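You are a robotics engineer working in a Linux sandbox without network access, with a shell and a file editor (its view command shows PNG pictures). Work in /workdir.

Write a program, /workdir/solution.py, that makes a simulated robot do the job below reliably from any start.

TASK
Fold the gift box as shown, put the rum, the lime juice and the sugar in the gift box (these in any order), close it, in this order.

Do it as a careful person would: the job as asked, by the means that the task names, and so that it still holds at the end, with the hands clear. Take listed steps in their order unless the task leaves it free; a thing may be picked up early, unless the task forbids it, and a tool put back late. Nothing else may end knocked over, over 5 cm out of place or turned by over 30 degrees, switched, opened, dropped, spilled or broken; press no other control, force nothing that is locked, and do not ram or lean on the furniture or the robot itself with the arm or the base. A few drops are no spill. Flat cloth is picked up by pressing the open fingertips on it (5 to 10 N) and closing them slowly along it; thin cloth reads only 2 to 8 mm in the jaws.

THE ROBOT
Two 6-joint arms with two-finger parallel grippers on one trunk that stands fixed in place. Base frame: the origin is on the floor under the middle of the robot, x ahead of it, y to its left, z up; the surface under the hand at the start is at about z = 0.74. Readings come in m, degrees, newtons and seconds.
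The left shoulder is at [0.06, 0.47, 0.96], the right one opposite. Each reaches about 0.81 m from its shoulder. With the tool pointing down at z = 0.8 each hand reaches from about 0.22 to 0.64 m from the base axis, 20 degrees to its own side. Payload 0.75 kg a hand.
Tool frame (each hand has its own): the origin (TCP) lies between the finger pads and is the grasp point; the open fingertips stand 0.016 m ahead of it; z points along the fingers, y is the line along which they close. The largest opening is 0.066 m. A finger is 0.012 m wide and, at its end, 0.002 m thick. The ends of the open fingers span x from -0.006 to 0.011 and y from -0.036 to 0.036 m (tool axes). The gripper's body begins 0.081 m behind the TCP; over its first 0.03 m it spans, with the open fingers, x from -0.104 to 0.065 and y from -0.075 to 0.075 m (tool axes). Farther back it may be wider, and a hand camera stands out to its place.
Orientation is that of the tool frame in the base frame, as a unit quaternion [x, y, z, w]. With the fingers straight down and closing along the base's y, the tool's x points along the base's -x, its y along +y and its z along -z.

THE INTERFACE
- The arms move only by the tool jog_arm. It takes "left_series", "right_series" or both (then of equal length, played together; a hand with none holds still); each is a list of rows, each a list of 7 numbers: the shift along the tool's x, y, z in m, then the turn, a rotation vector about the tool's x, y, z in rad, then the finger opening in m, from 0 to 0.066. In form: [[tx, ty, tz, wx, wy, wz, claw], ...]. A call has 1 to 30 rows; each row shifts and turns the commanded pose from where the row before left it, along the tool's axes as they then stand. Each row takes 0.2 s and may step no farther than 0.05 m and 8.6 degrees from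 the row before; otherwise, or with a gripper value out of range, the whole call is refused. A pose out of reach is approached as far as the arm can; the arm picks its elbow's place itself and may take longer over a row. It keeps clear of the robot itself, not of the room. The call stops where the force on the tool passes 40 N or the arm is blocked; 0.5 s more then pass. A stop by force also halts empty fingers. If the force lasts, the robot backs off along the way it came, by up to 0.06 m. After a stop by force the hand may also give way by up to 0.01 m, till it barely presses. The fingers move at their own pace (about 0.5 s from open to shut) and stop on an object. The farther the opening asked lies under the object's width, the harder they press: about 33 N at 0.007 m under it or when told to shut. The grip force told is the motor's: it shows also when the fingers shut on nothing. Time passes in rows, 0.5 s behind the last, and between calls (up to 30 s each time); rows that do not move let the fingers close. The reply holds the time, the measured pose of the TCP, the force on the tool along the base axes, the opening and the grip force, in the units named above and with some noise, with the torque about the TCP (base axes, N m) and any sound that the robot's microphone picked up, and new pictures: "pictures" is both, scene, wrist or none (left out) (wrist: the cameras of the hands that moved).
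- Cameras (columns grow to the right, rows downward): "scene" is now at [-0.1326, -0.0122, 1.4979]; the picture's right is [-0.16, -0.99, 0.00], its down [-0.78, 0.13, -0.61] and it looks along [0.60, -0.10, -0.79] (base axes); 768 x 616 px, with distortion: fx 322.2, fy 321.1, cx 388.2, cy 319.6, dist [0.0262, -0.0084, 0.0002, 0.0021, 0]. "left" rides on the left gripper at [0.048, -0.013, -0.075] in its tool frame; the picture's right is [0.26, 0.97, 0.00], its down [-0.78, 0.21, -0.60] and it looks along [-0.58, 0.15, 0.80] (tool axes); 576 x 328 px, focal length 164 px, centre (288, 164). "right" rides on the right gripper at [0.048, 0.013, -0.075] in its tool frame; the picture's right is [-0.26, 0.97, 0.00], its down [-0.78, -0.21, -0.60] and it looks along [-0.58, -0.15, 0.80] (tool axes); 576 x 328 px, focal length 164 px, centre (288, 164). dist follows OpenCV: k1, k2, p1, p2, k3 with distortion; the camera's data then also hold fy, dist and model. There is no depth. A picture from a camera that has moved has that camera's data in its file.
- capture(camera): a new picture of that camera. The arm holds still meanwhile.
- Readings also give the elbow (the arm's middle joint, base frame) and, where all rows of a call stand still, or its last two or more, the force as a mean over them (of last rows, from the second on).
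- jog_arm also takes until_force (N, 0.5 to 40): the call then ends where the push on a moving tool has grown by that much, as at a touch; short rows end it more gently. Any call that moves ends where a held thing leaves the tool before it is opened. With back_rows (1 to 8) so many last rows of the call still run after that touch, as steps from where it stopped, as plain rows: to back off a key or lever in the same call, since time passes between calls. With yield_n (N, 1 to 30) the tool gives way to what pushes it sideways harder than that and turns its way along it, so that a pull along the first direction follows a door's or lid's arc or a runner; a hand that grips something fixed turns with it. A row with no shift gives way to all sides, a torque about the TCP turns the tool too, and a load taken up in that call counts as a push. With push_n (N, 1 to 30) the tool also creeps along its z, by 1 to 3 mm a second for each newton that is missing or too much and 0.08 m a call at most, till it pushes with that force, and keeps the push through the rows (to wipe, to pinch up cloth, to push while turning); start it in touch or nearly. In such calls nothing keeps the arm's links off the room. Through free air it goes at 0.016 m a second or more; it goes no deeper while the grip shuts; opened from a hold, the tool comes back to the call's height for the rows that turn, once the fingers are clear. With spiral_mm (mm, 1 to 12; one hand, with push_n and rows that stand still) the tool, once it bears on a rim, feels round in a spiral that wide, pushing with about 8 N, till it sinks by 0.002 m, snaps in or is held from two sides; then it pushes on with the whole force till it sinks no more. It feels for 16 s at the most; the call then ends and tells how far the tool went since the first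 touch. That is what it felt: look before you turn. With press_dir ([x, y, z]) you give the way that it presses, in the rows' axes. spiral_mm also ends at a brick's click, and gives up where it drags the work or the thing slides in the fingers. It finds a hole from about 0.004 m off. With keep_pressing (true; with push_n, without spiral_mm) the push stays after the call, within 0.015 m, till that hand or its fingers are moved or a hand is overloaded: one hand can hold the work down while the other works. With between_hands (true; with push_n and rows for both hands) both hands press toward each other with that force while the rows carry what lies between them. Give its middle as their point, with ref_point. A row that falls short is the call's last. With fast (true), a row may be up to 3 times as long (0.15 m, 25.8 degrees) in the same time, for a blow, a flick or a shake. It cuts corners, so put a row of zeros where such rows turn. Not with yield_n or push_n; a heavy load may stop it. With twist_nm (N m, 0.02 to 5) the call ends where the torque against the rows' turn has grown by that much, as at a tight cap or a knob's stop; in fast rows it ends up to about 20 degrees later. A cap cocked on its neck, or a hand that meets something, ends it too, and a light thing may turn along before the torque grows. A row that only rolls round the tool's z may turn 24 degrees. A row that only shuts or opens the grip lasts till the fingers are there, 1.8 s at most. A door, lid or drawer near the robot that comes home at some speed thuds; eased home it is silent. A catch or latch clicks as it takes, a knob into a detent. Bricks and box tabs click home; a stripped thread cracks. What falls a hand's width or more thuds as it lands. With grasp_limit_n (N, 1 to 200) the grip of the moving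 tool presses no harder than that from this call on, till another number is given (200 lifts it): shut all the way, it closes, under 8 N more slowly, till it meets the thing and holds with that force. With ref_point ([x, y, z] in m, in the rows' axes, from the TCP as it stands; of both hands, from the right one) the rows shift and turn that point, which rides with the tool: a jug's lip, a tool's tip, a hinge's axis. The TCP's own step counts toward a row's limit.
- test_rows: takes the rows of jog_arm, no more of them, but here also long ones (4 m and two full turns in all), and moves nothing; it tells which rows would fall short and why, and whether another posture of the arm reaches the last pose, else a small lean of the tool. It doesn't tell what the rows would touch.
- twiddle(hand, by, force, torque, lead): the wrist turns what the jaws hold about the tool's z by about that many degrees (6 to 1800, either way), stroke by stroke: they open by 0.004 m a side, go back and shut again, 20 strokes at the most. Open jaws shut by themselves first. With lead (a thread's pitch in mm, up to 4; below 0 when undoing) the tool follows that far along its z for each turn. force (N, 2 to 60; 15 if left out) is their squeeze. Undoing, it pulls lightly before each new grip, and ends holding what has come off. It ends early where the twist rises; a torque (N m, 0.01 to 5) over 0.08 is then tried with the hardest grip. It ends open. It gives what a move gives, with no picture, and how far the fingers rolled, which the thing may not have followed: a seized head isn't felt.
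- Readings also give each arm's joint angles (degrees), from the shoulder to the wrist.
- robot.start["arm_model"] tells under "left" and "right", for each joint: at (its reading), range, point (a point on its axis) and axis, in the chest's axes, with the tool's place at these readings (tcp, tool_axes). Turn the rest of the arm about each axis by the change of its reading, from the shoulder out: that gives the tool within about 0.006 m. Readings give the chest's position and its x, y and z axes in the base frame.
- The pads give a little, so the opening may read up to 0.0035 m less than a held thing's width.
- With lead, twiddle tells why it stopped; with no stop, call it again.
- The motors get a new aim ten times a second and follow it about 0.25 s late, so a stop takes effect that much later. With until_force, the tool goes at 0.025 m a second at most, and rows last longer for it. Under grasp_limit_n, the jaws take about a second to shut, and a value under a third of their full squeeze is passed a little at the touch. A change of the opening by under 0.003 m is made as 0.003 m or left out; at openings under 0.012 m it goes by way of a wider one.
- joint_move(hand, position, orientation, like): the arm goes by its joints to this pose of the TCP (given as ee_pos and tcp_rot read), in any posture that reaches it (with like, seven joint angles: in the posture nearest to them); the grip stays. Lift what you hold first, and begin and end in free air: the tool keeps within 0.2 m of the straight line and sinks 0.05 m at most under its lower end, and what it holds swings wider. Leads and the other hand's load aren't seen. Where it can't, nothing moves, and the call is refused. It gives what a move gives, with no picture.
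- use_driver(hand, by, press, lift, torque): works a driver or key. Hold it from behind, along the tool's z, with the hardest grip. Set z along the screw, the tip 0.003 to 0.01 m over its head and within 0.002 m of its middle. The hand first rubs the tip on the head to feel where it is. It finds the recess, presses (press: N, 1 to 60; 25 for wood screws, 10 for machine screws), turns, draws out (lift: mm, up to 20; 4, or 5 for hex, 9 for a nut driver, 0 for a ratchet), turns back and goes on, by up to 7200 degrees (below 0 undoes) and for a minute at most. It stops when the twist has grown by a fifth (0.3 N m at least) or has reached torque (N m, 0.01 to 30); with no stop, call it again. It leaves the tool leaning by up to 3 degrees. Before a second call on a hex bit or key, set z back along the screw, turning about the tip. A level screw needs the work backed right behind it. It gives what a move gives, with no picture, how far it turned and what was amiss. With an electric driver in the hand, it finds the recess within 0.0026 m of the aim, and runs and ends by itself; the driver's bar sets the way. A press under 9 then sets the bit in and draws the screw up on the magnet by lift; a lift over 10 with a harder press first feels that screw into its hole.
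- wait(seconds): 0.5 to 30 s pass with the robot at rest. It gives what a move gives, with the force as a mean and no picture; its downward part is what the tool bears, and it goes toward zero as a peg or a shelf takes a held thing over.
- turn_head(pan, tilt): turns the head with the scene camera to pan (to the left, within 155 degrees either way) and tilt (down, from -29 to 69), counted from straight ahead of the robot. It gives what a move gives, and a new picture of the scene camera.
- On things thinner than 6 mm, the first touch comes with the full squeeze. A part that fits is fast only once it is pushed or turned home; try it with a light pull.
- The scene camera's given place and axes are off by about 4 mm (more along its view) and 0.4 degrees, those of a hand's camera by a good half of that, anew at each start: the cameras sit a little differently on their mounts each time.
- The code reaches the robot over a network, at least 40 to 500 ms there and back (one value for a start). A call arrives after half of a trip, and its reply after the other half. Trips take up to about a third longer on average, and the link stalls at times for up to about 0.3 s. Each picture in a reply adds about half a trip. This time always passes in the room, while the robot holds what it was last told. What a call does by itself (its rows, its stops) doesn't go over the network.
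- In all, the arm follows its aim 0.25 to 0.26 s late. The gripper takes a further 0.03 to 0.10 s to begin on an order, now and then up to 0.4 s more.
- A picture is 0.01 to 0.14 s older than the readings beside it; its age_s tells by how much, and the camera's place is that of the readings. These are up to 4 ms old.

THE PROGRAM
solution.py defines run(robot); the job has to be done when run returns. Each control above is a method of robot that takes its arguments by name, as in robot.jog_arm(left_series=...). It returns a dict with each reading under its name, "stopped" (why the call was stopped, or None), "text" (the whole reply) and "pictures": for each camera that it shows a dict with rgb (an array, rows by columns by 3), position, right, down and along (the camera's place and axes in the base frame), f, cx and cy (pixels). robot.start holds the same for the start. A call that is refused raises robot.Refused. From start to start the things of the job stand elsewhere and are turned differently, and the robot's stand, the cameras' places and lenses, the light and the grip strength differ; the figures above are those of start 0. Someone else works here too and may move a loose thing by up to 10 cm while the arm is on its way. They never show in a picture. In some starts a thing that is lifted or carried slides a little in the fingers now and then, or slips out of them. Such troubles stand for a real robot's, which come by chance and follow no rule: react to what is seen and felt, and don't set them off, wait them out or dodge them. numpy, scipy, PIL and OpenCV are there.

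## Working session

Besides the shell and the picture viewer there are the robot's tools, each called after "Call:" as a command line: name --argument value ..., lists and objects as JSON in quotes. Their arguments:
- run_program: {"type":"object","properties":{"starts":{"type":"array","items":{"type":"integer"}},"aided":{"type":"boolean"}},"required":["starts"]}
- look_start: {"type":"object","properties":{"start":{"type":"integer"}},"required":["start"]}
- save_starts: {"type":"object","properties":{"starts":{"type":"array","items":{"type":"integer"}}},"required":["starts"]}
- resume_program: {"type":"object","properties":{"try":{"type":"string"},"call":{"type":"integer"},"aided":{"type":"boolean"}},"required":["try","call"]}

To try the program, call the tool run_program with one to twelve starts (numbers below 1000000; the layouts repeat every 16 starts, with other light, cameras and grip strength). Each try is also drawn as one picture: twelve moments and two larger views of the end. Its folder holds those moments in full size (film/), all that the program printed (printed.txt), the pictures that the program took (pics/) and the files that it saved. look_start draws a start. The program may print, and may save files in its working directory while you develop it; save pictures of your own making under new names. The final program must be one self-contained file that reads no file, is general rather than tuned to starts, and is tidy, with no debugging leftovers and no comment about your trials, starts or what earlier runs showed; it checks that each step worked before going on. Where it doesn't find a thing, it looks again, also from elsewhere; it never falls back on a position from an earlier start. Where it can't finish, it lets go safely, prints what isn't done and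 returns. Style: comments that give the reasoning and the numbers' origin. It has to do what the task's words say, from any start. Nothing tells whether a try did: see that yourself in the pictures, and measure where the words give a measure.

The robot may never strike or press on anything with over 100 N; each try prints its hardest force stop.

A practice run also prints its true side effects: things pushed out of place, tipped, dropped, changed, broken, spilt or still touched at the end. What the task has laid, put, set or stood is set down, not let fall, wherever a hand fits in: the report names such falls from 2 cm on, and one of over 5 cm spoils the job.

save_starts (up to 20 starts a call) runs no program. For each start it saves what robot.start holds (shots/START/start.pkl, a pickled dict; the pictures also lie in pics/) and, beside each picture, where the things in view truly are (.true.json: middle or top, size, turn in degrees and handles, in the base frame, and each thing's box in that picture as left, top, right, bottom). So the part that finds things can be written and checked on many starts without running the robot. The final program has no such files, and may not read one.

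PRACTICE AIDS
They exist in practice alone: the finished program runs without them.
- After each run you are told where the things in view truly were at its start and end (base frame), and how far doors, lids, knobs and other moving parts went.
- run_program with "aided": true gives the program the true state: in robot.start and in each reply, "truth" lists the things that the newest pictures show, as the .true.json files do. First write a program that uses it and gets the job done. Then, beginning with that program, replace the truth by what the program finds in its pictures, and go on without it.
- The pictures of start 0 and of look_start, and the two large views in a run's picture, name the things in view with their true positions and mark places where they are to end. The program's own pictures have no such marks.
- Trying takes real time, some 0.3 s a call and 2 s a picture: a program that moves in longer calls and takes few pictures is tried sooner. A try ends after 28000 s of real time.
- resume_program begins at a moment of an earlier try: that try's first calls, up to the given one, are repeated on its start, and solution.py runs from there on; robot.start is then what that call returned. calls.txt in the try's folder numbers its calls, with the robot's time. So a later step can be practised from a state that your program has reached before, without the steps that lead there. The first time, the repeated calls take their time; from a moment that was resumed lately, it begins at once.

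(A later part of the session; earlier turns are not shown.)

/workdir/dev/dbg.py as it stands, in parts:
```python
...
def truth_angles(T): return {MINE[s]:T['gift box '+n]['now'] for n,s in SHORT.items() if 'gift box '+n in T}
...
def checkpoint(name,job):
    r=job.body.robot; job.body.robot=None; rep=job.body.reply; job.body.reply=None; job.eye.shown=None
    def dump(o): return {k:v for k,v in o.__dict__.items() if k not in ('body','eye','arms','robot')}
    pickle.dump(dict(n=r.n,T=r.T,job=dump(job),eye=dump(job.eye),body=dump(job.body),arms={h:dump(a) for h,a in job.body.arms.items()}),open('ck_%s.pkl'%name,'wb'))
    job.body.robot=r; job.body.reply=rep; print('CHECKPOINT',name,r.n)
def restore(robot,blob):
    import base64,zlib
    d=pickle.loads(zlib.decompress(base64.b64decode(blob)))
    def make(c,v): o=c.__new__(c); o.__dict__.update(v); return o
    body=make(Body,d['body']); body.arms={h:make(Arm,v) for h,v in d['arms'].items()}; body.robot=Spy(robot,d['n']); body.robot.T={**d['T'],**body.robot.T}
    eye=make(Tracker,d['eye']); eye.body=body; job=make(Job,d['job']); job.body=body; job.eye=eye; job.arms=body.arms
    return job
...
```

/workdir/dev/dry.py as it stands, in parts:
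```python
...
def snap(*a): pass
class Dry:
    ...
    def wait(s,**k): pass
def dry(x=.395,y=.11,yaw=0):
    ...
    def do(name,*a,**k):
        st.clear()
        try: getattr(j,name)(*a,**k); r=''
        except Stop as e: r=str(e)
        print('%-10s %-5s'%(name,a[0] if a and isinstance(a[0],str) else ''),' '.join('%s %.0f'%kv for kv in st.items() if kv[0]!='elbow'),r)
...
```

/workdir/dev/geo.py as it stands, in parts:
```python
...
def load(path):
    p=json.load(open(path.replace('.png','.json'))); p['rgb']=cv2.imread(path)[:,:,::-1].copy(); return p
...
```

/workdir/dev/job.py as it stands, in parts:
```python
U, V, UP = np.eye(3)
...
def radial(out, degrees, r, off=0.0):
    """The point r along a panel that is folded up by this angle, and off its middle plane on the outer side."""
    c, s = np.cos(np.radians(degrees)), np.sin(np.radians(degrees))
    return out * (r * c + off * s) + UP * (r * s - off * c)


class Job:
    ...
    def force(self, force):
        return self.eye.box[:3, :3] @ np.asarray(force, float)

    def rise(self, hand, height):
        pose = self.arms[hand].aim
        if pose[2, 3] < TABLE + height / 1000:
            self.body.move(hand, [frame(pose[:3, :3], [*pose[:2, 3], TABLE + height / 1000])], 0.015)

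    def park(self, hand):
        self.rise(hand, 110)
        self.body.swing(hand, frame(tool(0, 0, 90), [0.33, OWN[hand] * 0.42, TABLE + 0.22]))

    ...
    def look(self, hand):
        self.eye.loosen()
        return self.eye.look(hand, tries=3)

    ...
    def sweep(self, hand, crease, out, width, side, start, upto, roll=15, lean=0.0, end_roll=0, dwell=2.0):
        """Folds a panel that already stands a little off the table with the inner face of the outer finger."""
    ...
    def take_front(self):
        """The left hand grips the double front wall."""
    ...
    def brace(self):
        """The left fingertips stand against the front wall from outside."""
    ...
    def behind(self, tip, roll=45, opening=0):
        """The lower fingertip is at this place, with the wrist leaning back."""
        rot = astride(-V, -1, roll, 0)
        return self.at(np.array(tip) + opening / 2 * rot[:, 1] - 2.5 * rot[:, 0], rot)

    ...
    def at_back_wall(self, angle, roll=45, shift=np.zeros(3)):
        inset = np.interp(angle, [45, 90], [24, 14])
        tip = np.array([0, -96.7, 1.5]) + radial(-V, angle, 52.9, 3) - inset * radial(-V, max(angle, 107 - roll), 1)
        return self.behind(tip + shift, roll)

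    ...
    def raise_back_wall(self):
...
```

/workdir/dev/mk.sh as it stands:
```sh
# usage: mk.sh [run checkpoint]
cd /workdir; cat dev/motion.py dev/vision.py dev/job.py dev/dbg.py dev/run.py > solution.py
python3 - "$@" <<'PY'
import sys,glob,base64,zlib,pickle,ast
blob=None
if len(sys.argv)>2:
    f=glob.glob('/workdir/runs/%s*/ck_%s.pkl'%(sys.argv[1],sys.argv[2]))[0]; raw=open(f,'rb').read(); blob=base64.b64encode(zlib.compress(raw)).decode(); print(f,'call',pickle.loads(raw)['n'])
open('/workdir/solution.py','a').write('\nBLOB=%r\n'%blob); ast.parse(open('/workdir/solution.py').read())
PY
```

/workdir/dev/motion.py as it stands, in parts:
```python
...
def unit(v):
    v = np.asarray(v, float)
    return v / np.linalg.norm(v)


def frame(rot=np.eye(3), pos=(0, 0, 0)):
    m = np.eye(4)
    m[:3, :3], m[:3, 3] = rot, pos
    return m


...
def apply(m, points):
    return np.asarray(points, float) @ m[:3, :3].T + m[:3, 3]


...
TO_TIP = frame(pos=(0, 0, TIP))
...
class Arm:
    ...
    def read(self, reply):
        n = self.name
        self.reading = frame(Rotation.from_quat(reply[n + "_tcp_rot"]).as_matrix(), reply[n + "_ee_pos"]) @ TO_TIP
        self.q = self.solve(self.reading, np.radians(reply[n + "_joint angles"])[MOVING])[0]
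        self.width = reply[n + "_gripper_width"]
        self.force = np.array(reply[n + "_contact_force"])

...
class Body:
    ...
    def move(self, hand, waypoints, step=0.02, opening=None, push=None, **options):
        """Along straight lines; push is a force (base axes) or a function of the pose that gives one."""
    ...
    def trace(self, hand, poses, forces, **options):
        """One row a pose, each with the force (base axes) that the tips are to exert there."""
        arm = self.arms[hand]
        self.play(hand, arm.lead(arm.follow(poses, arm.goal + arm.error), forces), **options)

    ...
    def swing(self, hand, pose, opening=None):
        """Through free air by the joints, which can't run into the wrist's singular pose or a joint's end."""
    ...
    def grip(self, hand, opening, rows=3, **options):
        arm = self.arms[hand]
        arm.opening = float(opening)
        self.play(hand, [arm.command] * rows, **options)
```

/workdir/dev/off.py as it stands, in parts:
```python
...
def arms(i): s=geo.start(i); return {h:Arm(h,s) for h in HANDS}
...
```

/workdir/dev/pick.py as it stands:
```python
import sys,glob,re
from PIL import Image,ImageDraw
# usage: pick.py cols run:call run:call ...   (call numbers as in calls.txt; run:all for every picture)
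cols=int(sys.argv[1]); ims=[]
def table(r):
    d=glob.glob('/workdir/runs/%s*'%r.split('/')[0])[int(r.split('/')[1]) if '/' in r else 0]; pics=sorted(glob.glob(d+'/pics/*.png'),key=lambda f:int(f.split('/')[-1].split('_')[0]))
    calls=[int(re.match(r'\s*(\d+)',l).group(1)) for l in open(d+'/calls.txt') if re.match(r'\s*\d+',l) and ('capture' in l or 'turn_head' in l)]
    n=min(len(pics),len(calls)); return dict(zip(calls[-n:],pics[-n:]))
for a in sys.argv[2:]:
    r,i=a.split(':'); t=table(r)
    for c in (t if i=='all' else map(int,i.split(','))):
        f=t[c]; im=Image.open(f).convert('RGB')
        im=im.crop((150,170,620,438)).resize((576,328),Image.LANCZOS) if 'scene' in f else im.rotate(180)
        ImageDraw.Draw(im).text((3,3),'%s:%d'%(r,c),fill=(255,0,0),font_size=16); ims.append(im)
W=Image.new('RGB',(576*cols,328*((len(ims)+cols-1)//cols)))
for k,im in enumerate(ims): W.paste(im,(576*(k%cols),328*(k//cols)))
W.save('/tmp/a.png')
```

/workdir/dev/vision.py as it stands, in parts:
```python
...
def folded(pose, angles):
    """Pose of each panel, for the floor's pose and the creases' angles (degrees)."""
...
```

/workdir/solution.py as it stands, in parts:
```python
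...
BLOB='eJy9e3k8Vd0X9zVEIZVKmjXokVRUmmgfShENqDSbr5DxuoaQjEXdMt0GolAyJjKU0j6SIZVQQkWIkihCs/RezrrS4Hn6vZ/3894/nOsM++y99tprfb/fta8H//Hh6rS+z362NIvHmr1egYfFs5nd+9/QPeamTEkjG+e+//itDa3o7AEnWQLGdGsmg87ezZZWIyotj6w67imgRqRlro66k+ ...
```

View /workdir/runs/066_start9/film.png

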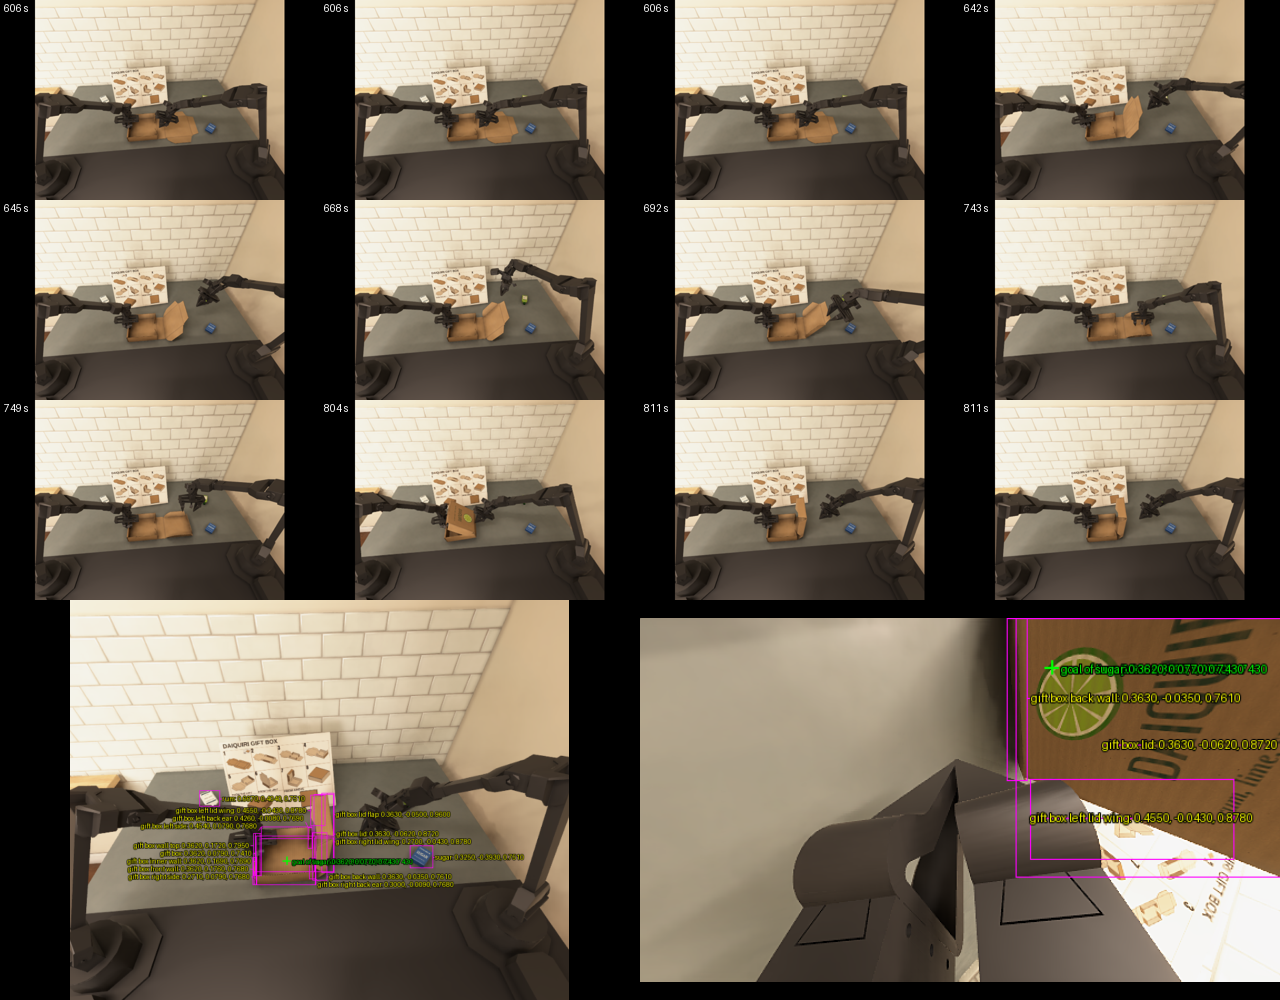

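```bash
cd /workdir; cat >> dev/job.py <<'EOF'

    def close(self):
        body, hand = self.body, "right"
        start = self.eye.angles["back wall"]
        self.brace()
        body.swing(hand, self.at_back_wall(start, 55, -60 * V + 30 * UP), 0)
        self.look(hand)
        body.move(hand, [self.at_back_wall(start, 55, -10 * V)], 0.01)
        angles = np.arange(start, 91, 2.5)
        body.trace(hand, [self.at_back_wall(a, 55) for a in angles], [self.force(radial(-V, a + 90, 1 + a / 30)) for a in angles])
        snap(body, '   wall %s' % self.arms[hand].force)
        for z, roll, opening in ((36, 58, 22), (36, 58, 44), (36, 58, 66), (31, 52, 66), (27, 46, 66), (23, 40, 66), (19, 34, 66)):
            body.move(hand, [self.behind([0, -99.7, z], roll, opening)] * 2, 0.004, opening=opening / 1000, push=self.force(5 * V))
            snap(body, '   roll %d %s' % (roll, self.arms[hand].force))
EOF
cat > dev/run.py <<'EOF'
def run(robot):
    j=restore(robot,BLOB); b=j.body
    def true(): snap(b); j.eye.angles.update(truth_angles(b.robot.T))
    try:
        true(); b.grip('left',0.04,3); j.rise('left',90); true()
        j.close(); checkpoint('closing',j)
    except Stop as e: print(e); snap(b,'','right'); snap(b)
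EOF
sh dev/mk.sh 066 open
cat > /tmp/d.py <<'EOF'
exec(open('/workdir/dev/dry.py').read())
j=dry(.362,.079,0); j.eye.angles={'back wall':48,'lid':36}
j.do('close')
EOF
python3 /tmp/d.py
```

```text
/workdir/runs/066_start9/ck_open.pkl call 392
close            hands 173 table 15 plate 102 -card -443 straight 90 J5 29 limit 28 
```

Call:
resume_program --try "066_start9" --call 392 --aided true

```text
start 9: the program ran to its end; ended at 848 s after 28 calls; force stops 0; side effects: kit box front is still touched; kit box back is still touched; picture: runs/067_start9/film.png
truly, at the start (base frame, m): gift box middle [0.406, 0.096, 0.741], turned 180.0 degrees; rum middle [0.667, 0.404, 0.751], turned 123.0 degrees; gift box inside top [0.405, 0.094, 0.743], turned 180.0 degrees; lime juice middle [0.609, -0.444, 0.75], turned 69.0 degrees; sugar middle [0.325, -0.393, 0.751], turned -136.0 degrees; gift box front wall middle [0.406, 0.219, 0.741], turned to -0.0 degrees (shut 90.0, open 0.0); gift box wall top middle [0.407, 0.249, 0.741], turned to -0.0 degrees (shut 90.0, open 0.0); gift box right front ear middle [0.288, 0.219, 0.741], turned to -0.0 degrees (shut 90.0, open 0.0); gift box inner wall middle [0.407, 0.278, 0.741], turned to -0.0 degrees (shut 90.0, open 0.0); gift box right side middle [0.287, 0.097, 0.741], turned to 0.0 degrees (shut 90.0, open 0.0); gift box left front ear middle [0.524, 0.217, 0.741], turned to -0.0 degrees (shut 90.0, open 0.0); gift box right lid wing middle [0.296, -0.148, 0.741], turned to 0.0 degrees (shut 90.0, open 0.0); gift box left side middle [0.524, 0.095, 0.741], turned to 0.0 degrees (shut 90.0, open 0.0); gift box lid middle [0.404, -0.145, 0.741], turned to 0.0 degrees (shut 90.0, open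 0.0); gift box right back ear middle [0.287, -0.026, 0.741], turned to 0.0 degrees (shut 90.0, open 0.0); gift box back wall middle [0.405, -0.027, 0.741], turned to -0.0 degrees (shut 90.0, open 0.0)
truly, at the end (base frame, m): gift box middle [0.389, 0.097, 0.751], turned -177.0 degrees; rum middle [0.667, 0.404, 0.751], turned 123.0 degrees; lime juice middle [0.609, -0.444, 0.75], turned 69.0 degrees; sugar middle [0.325, -0.393, 0.751], turned -136.0 degrees; gift box front wall middle [0.384, 0.195, 0.768], turned to 90.5 degrees (shut 90.0, open 0.0); gift box inner wall middle [0.385, 0.188, 0.77], turned to 97.4 degrees (shut 90.0, open 0.0); gift box wall top middle [0.384, 0.194, 0.795], turned to 81.7 degrees (shut 90.0, open 0.0); gift box back wall middle [0.394, 0.004, 0.787], turned to 91.3 degrees (shut 90.0, open 0.0); gift box left back ear middle [0.459, 0.022, 0.786], turned to 114.9 degrees (shut 90.0, open 0.0); gift box right back ear middle [0.328, 0.016, 0.786], turned to 114.9 degrees (shut 90.0, open 0.0); gift box right side middle [0.298, 0.095, 0.778], turned to 89.8 degrees (shut 90.0, open 0.0); gift box lid middle [0.391, 0.072, 0.878], turned to 38.4 degrees (shut 90.0, open 0.0); gift box left side middle [0.481, 0.104, 0.778], turned to 88.9 degrees (shut 90.0, open 0.0); gift box lid flap middle [0.387, 0.149, 0.923], turned to 103.5 degrees (shut 90.0, open 0.0); gift box left lid wing middle [0.482, 0.094, 0.866], turned to 73.8 degrees (shut 90.0, open 0.0); gift box right lid wing middle [0.297, 0.084, 0.866], turned to 74.8 degrees (shut 90.0, open 0.0)
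truly, parts that move: gift box front wall turns from 90 (shut) to 0 (open) degrees: -0 at the start, -0 to 90.5 on the way, 90.5 at the end; gift box wall top turns from 90 (shut) to 0 (open) degrees: -0 at the start, -0 to 83.1 on the way, 81.7 at the end; gift box right front ear turns from 90 (shut) to 0 (open) degrees: -0 at the start, -0 to 89.9 on the way, 89.6 at the end; gift box inner wall turns from 90 (shut) to 0 (open) degrees: -0 at the start, -0 to 99.7 on the way, 97.4 at the end; gift box right side turns from 90 (shut) to 0 (open) degrees: 0 at the start, 0 to 90 on the way, 89.8 at the end; gift box left front ear turns from 90 (shut) to 0 (open) degrees: -0 at the start, -0 to -0 on the way, -0 at the end; gift box right lid wing turns from 90 (shut) to 0 (open) degrees: 0 at the start, -0.4 to 138.7 on the way, 74.8 at the end; gift box left side turns from 90 (shut) to 0 (open) degrees: 0 at the start, 0 to 89 on the way, 88.9 at the end
 #393 FW90 WT82 IW98 nFE90 fBE101 FL104 fS89 nS90 fW74 nW75 LID36 BW48 box[0.362, 0.079, 0.741] -180.0 t0
 #396 
   wall [-2.8 -8.7 -3.6] #406 nBE101 BW91 box[0.361, 0.08, 0.741] 180.0 t0
   roll 58 [ -6.2 -14.5   4.9] #408 fBE109 nBE109 box[0.366, 0.084, 0.748] -180.0 t4
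   roll 58 [ -2.6 -20.   -1.8] #410 fBE113 nBE113 LID38 box[0.369, 0.086, 0.756] -179.0 t9
   roll 58 [ -1.7 -22.6   2.8] #412 box[0.373, 0.088, 0.774] -179.0 t19
   roll 52 [ -2.2 -28.3   5.2] #414 box[0.374, 0.092, 0.772] -178.0 t18
   roll 46 [ -4.5 -35.8  10.9] #416 fBE115 nBE115 box[0.377, 0.094, 0.767] -178.0 t16
   roll 40 [ -3.6 -36.6   8.3] #418 box[0.384, 0.096, 0.757] -177.0 t9
   roll 34 [ -1.7 -38.    5.6] #420 box[0.389, 0.097, 0.751] -177.0 t6
CHECKPOINT closing 420
```

```bash
cd /workdir; python3 dev/pick.py 2 067:406,408,412,420; tail -30 runs/067*/calls.txt | cut -c1-150 | head -20
```

```text
391 810.4 s jog_arm
392 810.5 s capture
393 810.8 s capture
394 812.3 s jog_arm
395 814.2 s jog_arm
396 814.3 s capture
397 815.3 s jog_arm
398 822.0 s jog_arm
399 823.2 s jog_arm
400 823.4 s capture
401 826.8 s jog_arm
402 829.2 s jog_arm
403 829.5 s capture
404 832.2 s jog_arm
405 836.5 s jog_arm
406 836.6 s capture
407 838.0 s jog_arm
408 838.1 s capture
409 839.7 s jog_arm
410 839.8 s capture
```

View /tmp/a.png

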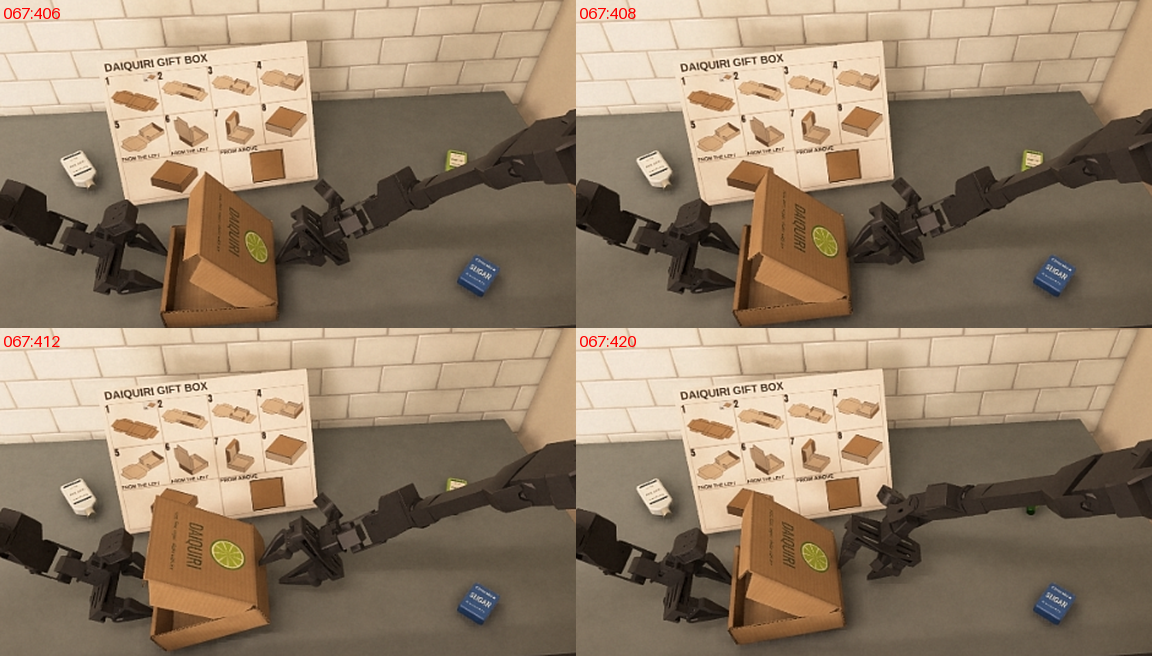

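```bash
cd /workdir; python3 - <<'EOF'
s=open('dev/job.py').read()
s=s[:s.index('    def close(self):')]
s+='''    def on_lid(self, wall, lid, reach, off=0.0):
        """The shut fingertips stand on the lid's outer face, this far from its crease."""
        tip = apply(folded(np.eye(4), {"back wall": wall, "lid": lid})["lid"], np.array([0, -149.6 - reach, -2 - off]) / 1000)
        return self.behind(tip * 1000, np.interp(wall + lid, [90, 180], [55, 30]))

    def close(self):
        body, hand = self.body, "right"
        wall, lid = self.eye.angles["back wall"], self.eye.angles["lid"]
        self.brace()
        body.swing(hand, frame(pos=0.03 * UP) @ self.on_lid(wall, lid, 14, 60), 0)
        self.look(hand)
        body.move(hand, [self.on_lid(wall, lid, 14, 10)], 0.01)
        for angles in np.array_split(np.arange(wall, 91, 2.5), 2):
            body.trace(hand, [self.on_lid(a, lid, 14) for a in angles], [self.force((a - wall) / 10 * V) for a in angles])
            snap(body, '   wall %s' % self.arms[hand].force)
        for angles in np.array_split(np.arange(lid, 91, 2), 5):
            body.trace(hand, [self.on_lid(90, a, 14) for a in angles], [self.force(5 * V - min(a - lid, 15) * UP) for a in angles])
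            snap(body, '   lid %d %s' % (angles[-1], self.arms[hand].force))
'''
open('dev/job.py','w').write(s)
EOF
sh dev/mk.sh 066 open; python3 /tmp/d.py
```

```text
/workdir/runs/066_start9/ck_open.pkl call 392
close            hands 173 table 48 plate 102 -card -424 straight 89 J5 31 limit 33 
```

Call:
resume_program --try "066_start9" --call 392 --aided true

```text
start 9: the program ran to its end; ended at 845 s after 25 calls; force stops 1, the hardest at 40 N; side effects: kit box front is still touched; kit box lid is still touched; picture: runs/068_start9/film.png
truly, at the start (base frame, m): gift box middle [0.406, 0.096, 0.741], turned 180.0 degrees; rum middle [0.667, 0.404, 0.751], turned 123.0 degrees; gift box inside top [0.405, 0.094, 0.743], turned 180.0 degrees; lime juice middle [0.609, -0.444, 0.75], turned 69.0 degrees; sugar middle [0.325, -0.393, 0.751], turned -136.0 degrees; gift box front wall middle [0.406, 0.219, 0.741], turned to -0.0 degrees (shut 90.0, open 0.0); gift box wall top middle [0.407, 0.249, 0.741], turned to -0.0 degrees (shut 90.0, open 0.0); gift box right front ear middle [0.288, 0.219, 0.741], turned to -0.0 degrees (shut 90.0, open 0.0); gift box inner wall middle [0.407, 0.278, 0.741], turned to -0.0 degrees (shut 90.0, open 0.0); gift box right side middle [0.287, 0.097, 0.741], turned to 0.0 degrees (shut 90.0, open 0.0); gift box left front ear middle [0.524, 0.217, 0.741], turned to -0.0 degrees (shut 90.0, open 0.0); gift box right lid wing middle [0.296, -0.148, 0.741], turned to 0.0 degrees (shut 90.0, open 0.0); gift box left side middle [0.524, 0.095, 0.741], turned to 0.0 degrees (shut 90.0, open 0.0); gift box lid middle [0.404, -0.145, 0.741], turned to 0.0 degrees (shut 90.0, open 0.0); gift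 box right back ear middle [0.287, -0.026, 0.741], turned to 0.0 degrees (shut 90.0, open 0.0); gift box back wall middle [0.405, -0.027, 0.741], turned to -0.0 degrees (shut 90.0, open 0.0)
truly, at the end (base frame, m): gift box middle [0.364, 0.081, 0.741], turned 180.0 degrees; rum middle [0.667, 0.404, 0.751], turned 123.0 degrees; lime juice middle [0.609, -0.444, 0.75], turned 69.0 degrees; sugar middle [0.325, -0.393, 0.751], turned -136.0 degrees; gift box wall top middle [0.364, 0.173, 0.795], turned to 81.7 degrees (shut 90.0, open 0.0); gift box front wall middle [0.364, 0.177, 0.768], turned to 90.3 degrees (shut 90.0, open 0.0); gift box inner wall middle [0.364, 0.17, 0.769], turned to 97.4 degrees (shut 90.0, open 0.0); gift box back wall middle [0.364, -0.016, 0.768], turned to 90.8 degrees (shut 90.0, open 0.0); gift box lid middle [0.364, 0.044, 0.864], turned to 39.4 degrees (shut 90.0, open 0.0); gift box left back ear middle [0.427, -0.007, 0.769], turned to 101.4 degrees (shut 90.0, open 0.0); gift box right back ear middle [0.301, -0.007, 0.768], turned to 101.2 degrees (shut 90.0, open 0.0); gift box left lid wing middle [0.457, 0.061, 0.854], turned to 73.5 degrees (shut 90.0, open 0.0); gift box right lid wing middle [0.27, 0.061, 0.855], turned to 69.5 degrees (shut 90.0, open 0.0); gift box left side middle [0.456, 0.08, 0.768], turned to 88.8 degrees (shut 90.0, open 0.0); gift box right side middle [0.273, 0.081, 0.768], turned to 89.8 degrees (shut 90.0, open 0.0); gift box lid flap middle [0.364, 0.116, 0.916], turned to 103.6 degrees (shut 90.0, open 0.0)
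truly, parts that move: gift box front wall turns from 90 (shut) to 0 (open) degrees: -0 at the start, -0 to 90.4 on the way, 90.3 at the end; gift box wall top turns from 90 (shut) to 0 (open) degrees: -0 at the start, -0 to 82.2 on the way, 81.7 at the end; gift box right front ear turns from 90 (shut) to 0 (open) degrees: -0 at the start, -0 to -0 on the way, -0 at the end; gift box inner wall turns from 90 (shut) to 0 (open) degrees: -0 at the start, -0 to 98.3 on the way, 97.4 at the end; gift box right side turns from 90 (shut) to 0 (open) degrees: 0 at the start, 0 to 89.9 on the way, 89.8 at the end; gift box left front ear turns from 90 (shut) to 0 (open) degrees: -0 at the start, -0 to -0 on the way, -0 at the end; gift box right lid wing turns from 90 (shut) to 0 (open) degrees: 0 at the start, 0 to 74.8 on the way, 69.5 at the end; gift box left side turns from 90 (shut) to 0 (open) degrees: 0 at the start, 0 to 88.9 on the way, 88.8 at the end
 #393 FW90 WT82 IW98 fBE101 nBE101 FL104 fS89 nS90 fW74 nW75 LID36 BW48 box[0.362, 0.079, 0.741] -180.0 t0
 #396 
   wall [-1.4 -3.1 -4.8] #406 LID39 BW69 box[0.363, 0.078, 0.741] 180.0 t0
   wall [ -7.6 -11.7   4. ] #408 nW73 LID43 BW87 box[0.364, 0.079, 0.741] 180.0 t0
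   lid 46 [ -6.6 -13.5  19.3] #410 
   lid 58 [ -5.7 -14.2  28. ] #412 nW71 BW89
   lid 70 [-10.4 -19.8  31.3] #414 LID41 box[0.364, 0.08, 0.741] 180.0 t0
stopped in row 5 (right hand): the force on the tool passed its limit at 40 N (the readings are from after the stop); the commanded pose is now the measured one
 #416 BW91 box[0.364, 0.081, 0.741] 180.0 t0
 #417 LID39
```

```bash
cd /workdir; python3 - <<'EOF'
import glob
from PIL import Image
f=sorted(glob.glob('runs/068*/pics/*scene.png'),key=lambda f:int(f.split('/')[-1].split('_')[0]))
a=Image.open(f[-1]).crop((290,270,450,450)).resize((640,720),Image.LANCZOS)
a.save('/tmp/a.png')
EOF
```

```text
(no output)
```

View /tmp/a.png

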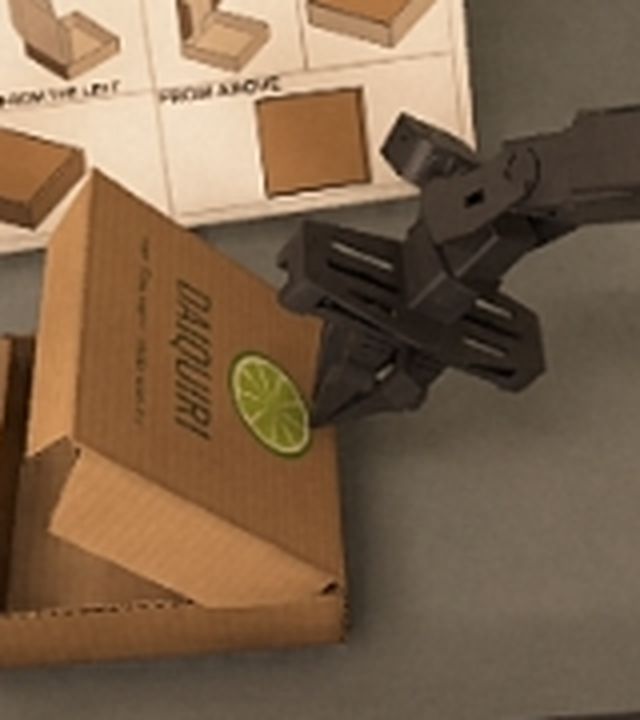

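```bash
cd /workdir; cat > /tmp/d.py <<'EOF'
exec(open('/workdir/dev/dry.py').read())
for su in (1,-1):
  for side in (1,-1):
    for lean in (0,15):
        j=dry(.366,.077,0); j.eye.angles={'back wall':0,'lid':0}
        j.take_front(); print(su,side,lean,end=' ')
        j.do('sweep','right',(su*87.2,-258),su*U,45.2,side,60,172,10,-su*lean)
EOF
python3 /tmp/d.py
```

```text
1 1 0 sweep      right hands 219 table 96 plate 137 -card -475 straight 73 J5 46 limit 26 
1 1 15 sweep      right hands 235 table 76 plate 137 -card -478 straight 82 J5 34 limit 29 
1 -1 0 sweep      right hands 166 table 96 plate 137 -card -475 straight 72 J5 46 limit 25 
1 -1 15 sweep      right hands 186 table 81 plate 137 -card -477 straight 82 J5 34 limit 29 
-1 1 0 sweep      right hands 166 table 96 plate 17 -card -359 straight 107 J5 34 limit 39 
-1 1 15 sweep      right hands 186 table 81 plate 16 -card -363 straight 115 J5 16 limit 42 
-1 -1 0 sweep      right hands 219 table 96 plate 17 -card -359 straight 107 J5 33 limit 39 
-1 -1 15 sweep      right hands 235 table 76 plate 16 -card -364 straight 115 J5 16 limit 42 
```

```bash
cd /workdir; cat > dev/run.py <<'EOF'
def run(robot):
    j=restore(robot,BLOB); b=j.body
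    def true(): snap(b); j.eye.angles.update(truth_angles(b.robot.T))
    try:
        true()
        for su in (1,-1):
            j.sweep('right',(su*87.2,-258),su*U,45.2,su,65,174,10,-su*5-5,dwell=3); true()
        checkpoint('wings',j)
        j.raise_back_wall(); true(); checkpoint('open',j)
        b.grip('left',0.04,3); j.rise('left',90); true()
        j.close(); checkpoint('closing',j)
    except Stop as e: print(e); snap(b,'','right'); snap(b)
EOF
sh dev/mk.sh 066 flap
```

```text
/workdir/runs/066_start9/ck_flap.pkl call 368
```

Call:
resume_program --try "066_start9" --call 368 --aided true

```text
start 9: the program ran to its end; ended at 908 s after 81 calls; force stops 0; side effects: kit box front is still touched; kit box lid is still touched; picture: runs/069_start9/film.png
truly, at the start (base frame, m): gift box middle [0.406, 0.096, 0.741], turned 180.0 degrees; rum middle [0.667, 0.404, 0.751], turned 123.0 degrees; gift box inside top [0.405, 0.094, 0.743], turned 180.0 degrees; lime juice middle [0.609, -0.444, 0.75], turned 69.0 degrees; sugar middle [0.325, -0.393, 0.751], turned -136.0 degrees; gift box front wall middle [0.406, 0.219, 0.741], turned to -0.0 degrees (shut 90.0, open 0.0); gift box wall top middle [0.407, 0.249, 0.741], turned to -0.0 degrees (shut 90.0, open 0.0); gift box right front ear middle [0.288, 0.219, 0.741], turned to -0.0 degrees (shut 90.0, open 0.0); gift box inner wall middle [0.407, 0.278, 0.741], turned to -0.0 degrees (shut 90.0, open 0.0); gift box right side middle [0.287, 0.097, 0.741], turned to 0.0 degrees (shut 90.0, open 0.0); gift box left front ear middle [0.524, 0.217, 0.741], turned to -0.0 degrees (shut 90.0, open 0.0); gift box right lid wing middle [0.296, -0.148, 0.741], turned to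 0.0 degrees (shut 90.0, open 0.0); gift box left side middle [0.524, 0.095, 0.741], turned to 0.0 degrees (shut 90.0, open 0.0); gift box lid middle [0.404, -0.145, 0.741], turned to 0.0 degrees (shut 90.0, open 0.0); gift box right back ear middle [0.287, -0.026, 0.741], turned to 0.0 degrees (shut 90.0, open 0.0); gift box back wall middle [0.405, -0.027, 0.741], turned to -0.0 degrees (shut 90.0, open 0.0)
truly, at the end (base frame, m): gift box middle [0.363, 0.077, 0.741], turned 180.0 degrees; rum middle [0.667, 0.404, 0.751], turned 123.0 degrees; lime juice middle [0.609, -0.444, 0.75], turned 69.0 degrees; sugar middle [0.325, -0.393, 0.751], turned -136.0 degrees; gift box wall top middle [0.364, 0.171, 0.795], turned to 81.5 degrees (shut 90.0, open 0.0); gift box front wall middle [0.364, 0.174, 0.768], turned to 89.6 degrees (shut 90.0, open 0.0); gift box inner wall middle [0.364, 0.167, 0.769], turned to 97.6 degrees (shut 90.0, open 0.0); gift box lid flap middle [0.364, 0.158, 0.765], turned to 104.0 degrees (shut 90.0, open 0.0); gift box back wall middle [0.362, -0.019, 0.768], turned to 90.7 degrees (shut 90.0, open 0.0); gift box left back ear middle [0.425, -0.015, 0.768], turned to 93.7 degrees (shut 90.0, open 0.0); gift box right back ear middle [0.3, -0.012, 0.768], turned to 96.2 degrees (shut 90.0, open 0.0); gift box lid middle [0.363, 0.073, 0.79], turned to 91.8 degrees (shut 90.0, open 0.0); gift box left lid wing middle [0.447, 0.075, 0.77], turned to 99.2 degrees (shut 90.0, open 0.0); gift box right lid wing middle [0.279, 0.076, 0.77], turned to 98.9 degrees (shut 90.0, open 0.0); gift box left side middle [0.455, 0.076, 0.768], turned to 89.7 degrees (shut 90.0, open 0.0); gift box right side middle [0.272, 0.078, 0.768], turned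 to 89.8 degrees (shut 90.0, open 0.0)
truly, parts that move: gift box front wall turns from 90 (shut) to 0 (open) degrees: -0 at the start, -0 to 90.4 on the way, 89.6 at the end; gift box wall top turns from 90 (shut) to 0 (open) degrees: -0 at the start, -0 to 83.1 on the way, 81.5 at the end; gift box right front ear turns from 90 (shut) to 0 (open) degrees: -0 at the start, -0 to 89.6 on the way, 89.6 at the end; gift box inner wall turns from 90 (shut) to 0 (open) degrees: -0 at the start, -0 to 99.7 on the way, 97.6 at the end; gift box right side turns from 90 (shut) to 0 (open) degrees: 0 at the start, 0 to 90 on the way, 89.8 at the end; gift box left front ear turns from 90 (shut) to 0 (open) degrees: -0 at the start, -0 to 89.6 on the way, 89.6 at the end; gift box right lid wing turns from 90 (shut) to 0 (open) degrees: 0 at the start, -0.4 to 172 on the way, 98.9 at the end; gift box left side turns from 90 (shut) to 0 (open) degrees: 0 at the start, 0 to 89.7 on the way, 89.7 at the end
 #369 FW90 WT82 IW99 nFE90 fBE102 FL104 fS89 nS90 fW74 nW75 LID2 box[0.367, 0.078, 0.742] -179.0 t0
   sweep [-0.9  1.3 -3.1]
   at 119 #376 fW106 box[0.363, 0.076, 0.742] 179.0 t0
   at 173 #378 fW172
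   end #380 
 #383 nBE101 fW100
   look ('right', 51, 78, 1.8, True) err [1.5 3.4] 0.0
   sweep [-1.1  0.2 -0.6]
   at 119 #391 nW97 box[0.368, 0.077, 0.742] -179.0 t0
   at 173 #393 nW172
   end #395 
 #398 nW100 LID4
CHECKPOINT wings 398
   under #405 BW27 box[0.365, 0.081, 0.753] -180.0 t7
   up #408 LID84 BW6 box[0.363, 0.081, 0.754] 180.0 t7
   slid #410 LID80
   under #412 LID87 BW4 box[0.365, 0.083, 0.754] -180.0 t7
   wall 22 [-1.3 -6.3 -6.1] #414 LID71 BW17 box[0.364, 0.083, 0.758] 180.0 t9
   wall 47 [-1.3 -5.3 -6.1] #416 LID43 BW44 box[0.364, 0.084, 0.759] 180.0 t10
   wall 70 [-0.9 -4.7 -6.4] #418 LID41 BW62 box[0.363, 0.083, 0.76] 179.0 t10
   wall 92 [ -7.2 -12.4   1.8] #420 IW97 BW85 box[0.363, 0.083, 0.762] 179.0 t11
 #424 LID37 BW48 box[0.364, 0.079, 0.741] -180.0 t0
CHECKPOINT open 424
 #427 
   wall [-1.2 -3.  -4.6] #437 LID40 BW69 box[0.364, 0.077, 0.741] 180.0 t0
   wall [-7.2 -9.4  3.5] #439 LID51 BW87
   lid 46 [-2.8 -4.  10.9] #441 fBE89 nBE89 LID83 box[0.363, 0.077, 0.741] 180.0 t0
   lid 58 [-5.6 -7.6 17.7] #443 fBE91 LID94 box[0.363, 0.076, 0.741] 179.0 t0
   lid 70 [-2.6 -7.7 23.3] #445 nBE91 LID92 BW90
   lid 80 [ -9.4 -15.   23.4] #447 fBE94 nBE95 box[0.363, 0.077, 0.741] 179.0 t0
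   lid 90 [-11.2 -15.8  25.4] #449 box[0.363, 0.077, 0.741] 180.0 t0
CHECKPOINT closing 449
```

```bash
cd /workdir; cat > dev/run.py <<'EOF'
def run(robot):
    j=restore(robot,BLOB); b=j.body
    def true(): snap(b); j.eye.angles.update(truth_angles(b.robot.T))
    try:
        true()
        b.move('right',[j.on_lid(90,90,14)]*3,push=j.force(-3*UP)); true()
        b.move('right',[j.on_lid(90,90,14,10)],0.002); true()
        b.move('right',[j.on_lid(90,90,-30,60)],0.01); true()
        b.move('left',[frame(pos=[0,0.03,0.03])@j.arms['left'].aim],0.01); true()
        b.robot.wait(seconds=10); true()
    except Stop as e: print(e); snap(b,'','right'); snap(b)
EOF
sh dev/mk.sh 069 closing
```

```text
/workdir/runs/069_start9/ck_closing.pkl call 449
```

Call:
resume_program --try "069_start9" --call 449 --aided true

```text
start 9: the program ran to its end; ended at 927 s after 11 calls; force stops 0; side effects: none; picture: runs/070_start9/film.png
truly, at the start (base frame, m): gift box middle [0.406, 0.096, 0.741], turned 180.0 degrees; rum middle [0.667, 0.404, 0.751], turned 123.0 degrees; gift box inside top [0.405, 0.094, 0.743], turned 180.0 degrees; lime juice middle [0.609, -0.444, 0.75], turned 69.0 degrees; sugar middle [0.325, -0.393, 0.751], turned -136.0 degrees; gift box front wall middle [0.406, 0.219, 0.741], turned to -0.0 degrees (shut 90.0, open 0.0); gift box wall top middle [0.407, 0.249, 0.741], turned to -0.0 degrees (shut 90.0, open 0.0); gift box right front ear middle [0.288, 0.219, 0.741], turned to -0.0 degrees (shut 90.0, open 0.0); gift box inner wall middle [0.407, 0.278, 0.741], turned to -0.0 degrees (shut 90.0, open 0.0); gift box right side middle [0.287, 0.097, 0.741], turned to 0.0 degrees (shut 90.0, open 0.0); gift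 box left front ear middle [0.524, 0.217, 0.741], turned to -0.0 degrees (shut 90.0, open 0.0); gift box right lid wing middle [0.296, -0.148, 0.741], turned to 0.0 degrees (shut 90.0, open 0.0); gift box left side middle [0.524, 0.095, 0.741], turned to 0.0 degrees (shut 90.0, open 0.0); gift box lid middle [0.404, -0.145, 0.741], turned to 0.0 degrees (shut 90.0, open 0.0); gift box right back ear middle [0.287, -0.026, 0.741], turned to 0.0 degrees (shut 90.0, open 0.0); gift box back wall middle [0.405, -0.027, 0.741], turned to -0.0 degrees (shut 90.0, open 0.0)
truly, at the end (base frame, m): gift box middle [0.366, 0.077, 0.741], turned 180.0 degrees; rum middle [0.667, 0.404, 0.751], turned 123.0 degrees; gift box inside top [0.366, 0.075, 0.743], turned 180.0 degrees; lime juice middle [0.609, -0.444, 0.75], turned 69.0 degrees; sugar middle [0.325, -0.393, 0.751], turned -136.0 degrees; gift box lid middle [0.366, -0.034, 0.873], turned to 49.3 degrees (shut 90.0, open 0.0); gift box wall top middle [0.367, 0.171, 0.795], turned to 81.5 degrees (shut 90.0, open 0.0); gift box front wall middle [0.367, 0.174, 0.768], turned to 89.5 degrees (shut 90.0, open 0.0); gift box inner wall middle [0.367, 0.167, 0.769], turned to 97.6 degrees (shut 90.0, open 0.0); gift box right lid wing middle [0.282, -0.013, 0.873], turned to 98.9 degrees (shut 90.0, open 0.0); gift box lid flap middle [0.366, 0.004, 0.954], turned to 103.2 degrees (shut 90.0, open 0.0); gift box back wall middle [0.366, -0.036, 0.762], turned to 51.9 degrees (shut 90.0, open 0.0); gift box left back ear middle [0.428, -0.015, 0.768], turned to 92.2 degrees (shut 90.0, open 0.0); gift box right side middle [0.275, 0.078, 0.768], turned to 89.8 degrees (shut 90.0, open 0.0); gift box left side middle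 [0.458, 0.077, 0.768], turned to 89.7 degrees (shut 90.0, open 0.0); leaflet middle [0.68, 0.092, 0.873], turned -84.0 degrees
truly, parts that move: gift box front wall turns from 90 (shut) to 0 (open) degrees: -0 at the start, -0 to 90.4 on the way, 89.5 at the end; gift box wall top turns from 90 (shut) to 0 (open) degrees: -0 at the start, -0 to 83.1 on the way, 81.5 at the end; gift box right front ear turns from 90 (shut) to 0 (open) degrees: -0 at the start, -0 to -0 on the way, -0 at the end; gift box inner wall turns from 90 (shut) to 0 (open) degrees: -0 at the start, -0 to 99 on the way, 97.6 at the end; gift box right side turns from 90 (shut) to 0 (open) degrees: 0 at the start, 0 to 89.9 on the way, 89.8 at the end; gift box left front ear turns from 90 (shut) to 0 (open) degrees: -0 at the start, -0 to 90 on the way, 89.6 at the end; gift box right lid wing turns from 90 (shut) to 0 (open) degrees: 0 at the start, 0 to 172 on the way, 98.9 at the end; gift box left side turns from 90 (shut) to 0 (open) degrees: 0 at the start, 0 to 89.7 on the way, 89.7 at the end
 #450 FW90 WT82 IW98 fFE90 fBE94 FL104 fS90 fW99 nW99 LID92 BW91 box[0.363, 0.077, 0.741] 180.0 t0
 #452 LID90 box[0.365, 0.077, 0.741] 180.0 t0
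 #454 LID67 BW86 box[0.366, 0.077, 0.741] 180.0 t0
 #456 fBE92 nS90 LID49 BW52
 #458 
 #460
```

```bash
cd /workdir; python3 - <<'EOF'
import json,glob
f=sorted(glob.glob('shots/9/pics/*scene*.true.json'))[0]
d=json.load(open(f)); 
print({k:v for k,v in d.items() if k!='things'} if isinstance(d,dict) else '')
for t in (d['things'] if isinstance(d,dict) else d):
    if any(w in t['name'] for w in ('flap','lid','back wall','inner','leaflet')) or t['name'] in('gift box','gift box inside','rum'): print(t)
EOF
ls /workdir /workdir/*.png /tmp/*.png 2>/dev/null | head -60
```

```text
{'time_s': 0.0}
{'name': 'gift box', 'centre': [0.406, 0.096, 0.741], 'size': [0.183, 0.193, 0.003], 'yaw': 180.0, 'tilt': 0, 'foot_top_z': [0.74, 0.743], 'box': [281, 350, 368, 420]}
{'name': 'rum', 'centre': [0.667, 0.404, 0.751], 'size': [0.052, 0.125, 0.022], 'yaw': 123.0, 'tilt': 0, 'foot_top_z': [0.74, 0.762], 'box': [199, 293, 230, 326]}
{'name': 'gift box inside', 'top': [0.405, 0.094, 0.743], 'size': [0.156, 0.156], 'yaw': 180.0}
{'name': 'gift box inner wall', 'centre': [0.407, 0.278, 0.741], 'handles': [[0.407, 0.296, 0.741]], 'moves': 'turns', 'axis': [1.0, -0.01, 0.0], 'pivot': [0.407, 0.252, 0.741], 'now': -0.0, 'shut_open': [90.0, 0.0], 'box': [229, 357, 265, 421]}
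{'name': 'gift box right lid wing', 'centre': [0.296, -0.148, 0.741], 'handles': [[0.279, -0.16, 0.741]], 'moves': 'turns', 'axis': [0.01, 1.0, 0.0], 'pivot': [0.317, -0.145, 0.741], 'now': 0.0, 'shut_open': [90.0, 0.0], 'box': [395, 405, 470, 428]}
{'name': 'gift box lid', 'centre': [0.404, -0.145, 0.741], 'moves': 'turns', 'axis': [-1.0, 0.01, 0.0], 'pivot': [0.404, -0.054, 0.741], 'now': 0.0, 'shut_open': [90.0, 0.0], 'box': [387, 346, 473, 411]}
{'name': 'gift box back wall', 'centre': [0.405, -0.027, 0.741], 'moves': 'turns', 'axis': [-1.0, 0.01, 0.0], 'pivot': [0.405, -0.001, 0.741], 'now': -0.0, 'shut_open': [90.0, 0.0], 'box': [366, 349, 392, 414]}
/tmp/a.png
/tmp/l0.png
/tmp/m0.png
/tmp/m1.png
/tmp/top.png

/workdir:
dev
pics
runs
shots
solution.py
start0
```

```bash
cd /workdir; python3 - <<'EOF'
import glob,json,numpy as np
from PIL import Image
# find the wrist picture whose camera is closest to and facing the card
best=[]
for f in glob.glob('runs/*/pics/*.json'):
    if 'true' in f: continue
    try: d=json.load(open(f))
    except: continue
    if 'position' not in d: d=d.get('camera',d)
    try: p=np.array(d['position']); a=np.array(d['along'])
    except: continue
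    t=np.array([.68,.092,.873])-p; r=np.linalg.norm(t)
    if 'start9' in f and a@t/r>0.8: best.append((r,f))
best.sort(); print(best[:8])
EOF
ls pics | head; ls start0/pics
```

```text
[(np.float64(0.375875524608879), 'runs/037_start9/pics/012_left.json'), (np.float64(0.3947651073739928), 'runs/066_start9/pics/380_right.json'), (np.float64(0.397692909164848), 'runs/059_start9/pics/363_right.json'), (np.float64(0.40391109170212197), 'runs/059_start9/pics/374_right.json'), (np.float64(0.4077898478383198), 'runs/061_start9/pics/474_right.json'), (np.float64(0.41347997533133335), 'runs/003_start9/pics/000_left.json'), (np.float64(0.41347997533133335), 'runs/004_start9/pics/000_left.json'), (np.float64(0.41347997533133335), 'runs/005_start9/pics/000_left.json')]
000_left.json
000_left.png
000_right.json
000_right.png
000_scene.json
000_scene.png
```

```bash
cd /workdir; cat > dev/run.py <<'EOF'
def run(robot):
    j=restore(robot,BLOB); b=j.body
    j.rise('right',150); j.park('right'); j.rise('left',150)
    a=np.radians(6); n=np.array([-np.cos(a)*.866,-np.sin(a)*.866,.5]); right=np.array([np.sin(a),-np.cos(a),0]); c=np.array([.68,.092,.873])
    for h,k in (('left',-0.05),('left',0.05),('left',0.14)):
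        along=unit(-n+[0,0,-0.35]); cam=c+k*right-0.135*along
        R0=np.array([[0.26,0.97,0],[-0.78,0.21,-0.6],[-0.58,0.15,0.8]]).T
        r=unit(right-along*(right@along)); R=np.c_[r,np.cross(along,r),along]@R0.T
        R=Rotation.from_matrix(R).as_matrix()
        pose=frame(R,cam-R@[0.048,-0.013,-0.075])@TO_TIP
        print(pose[:3,3]*1000,(pose[:3,3]-c)@n)
        try: b.swing(h,pose,0.066); snap(b,'',h)
        except Stop as e: print(e)
EOF
sh dev/mk.sh 069 closing
```

```text
/workdir/runs/069_start9/ck_closing.pkl call 449
```

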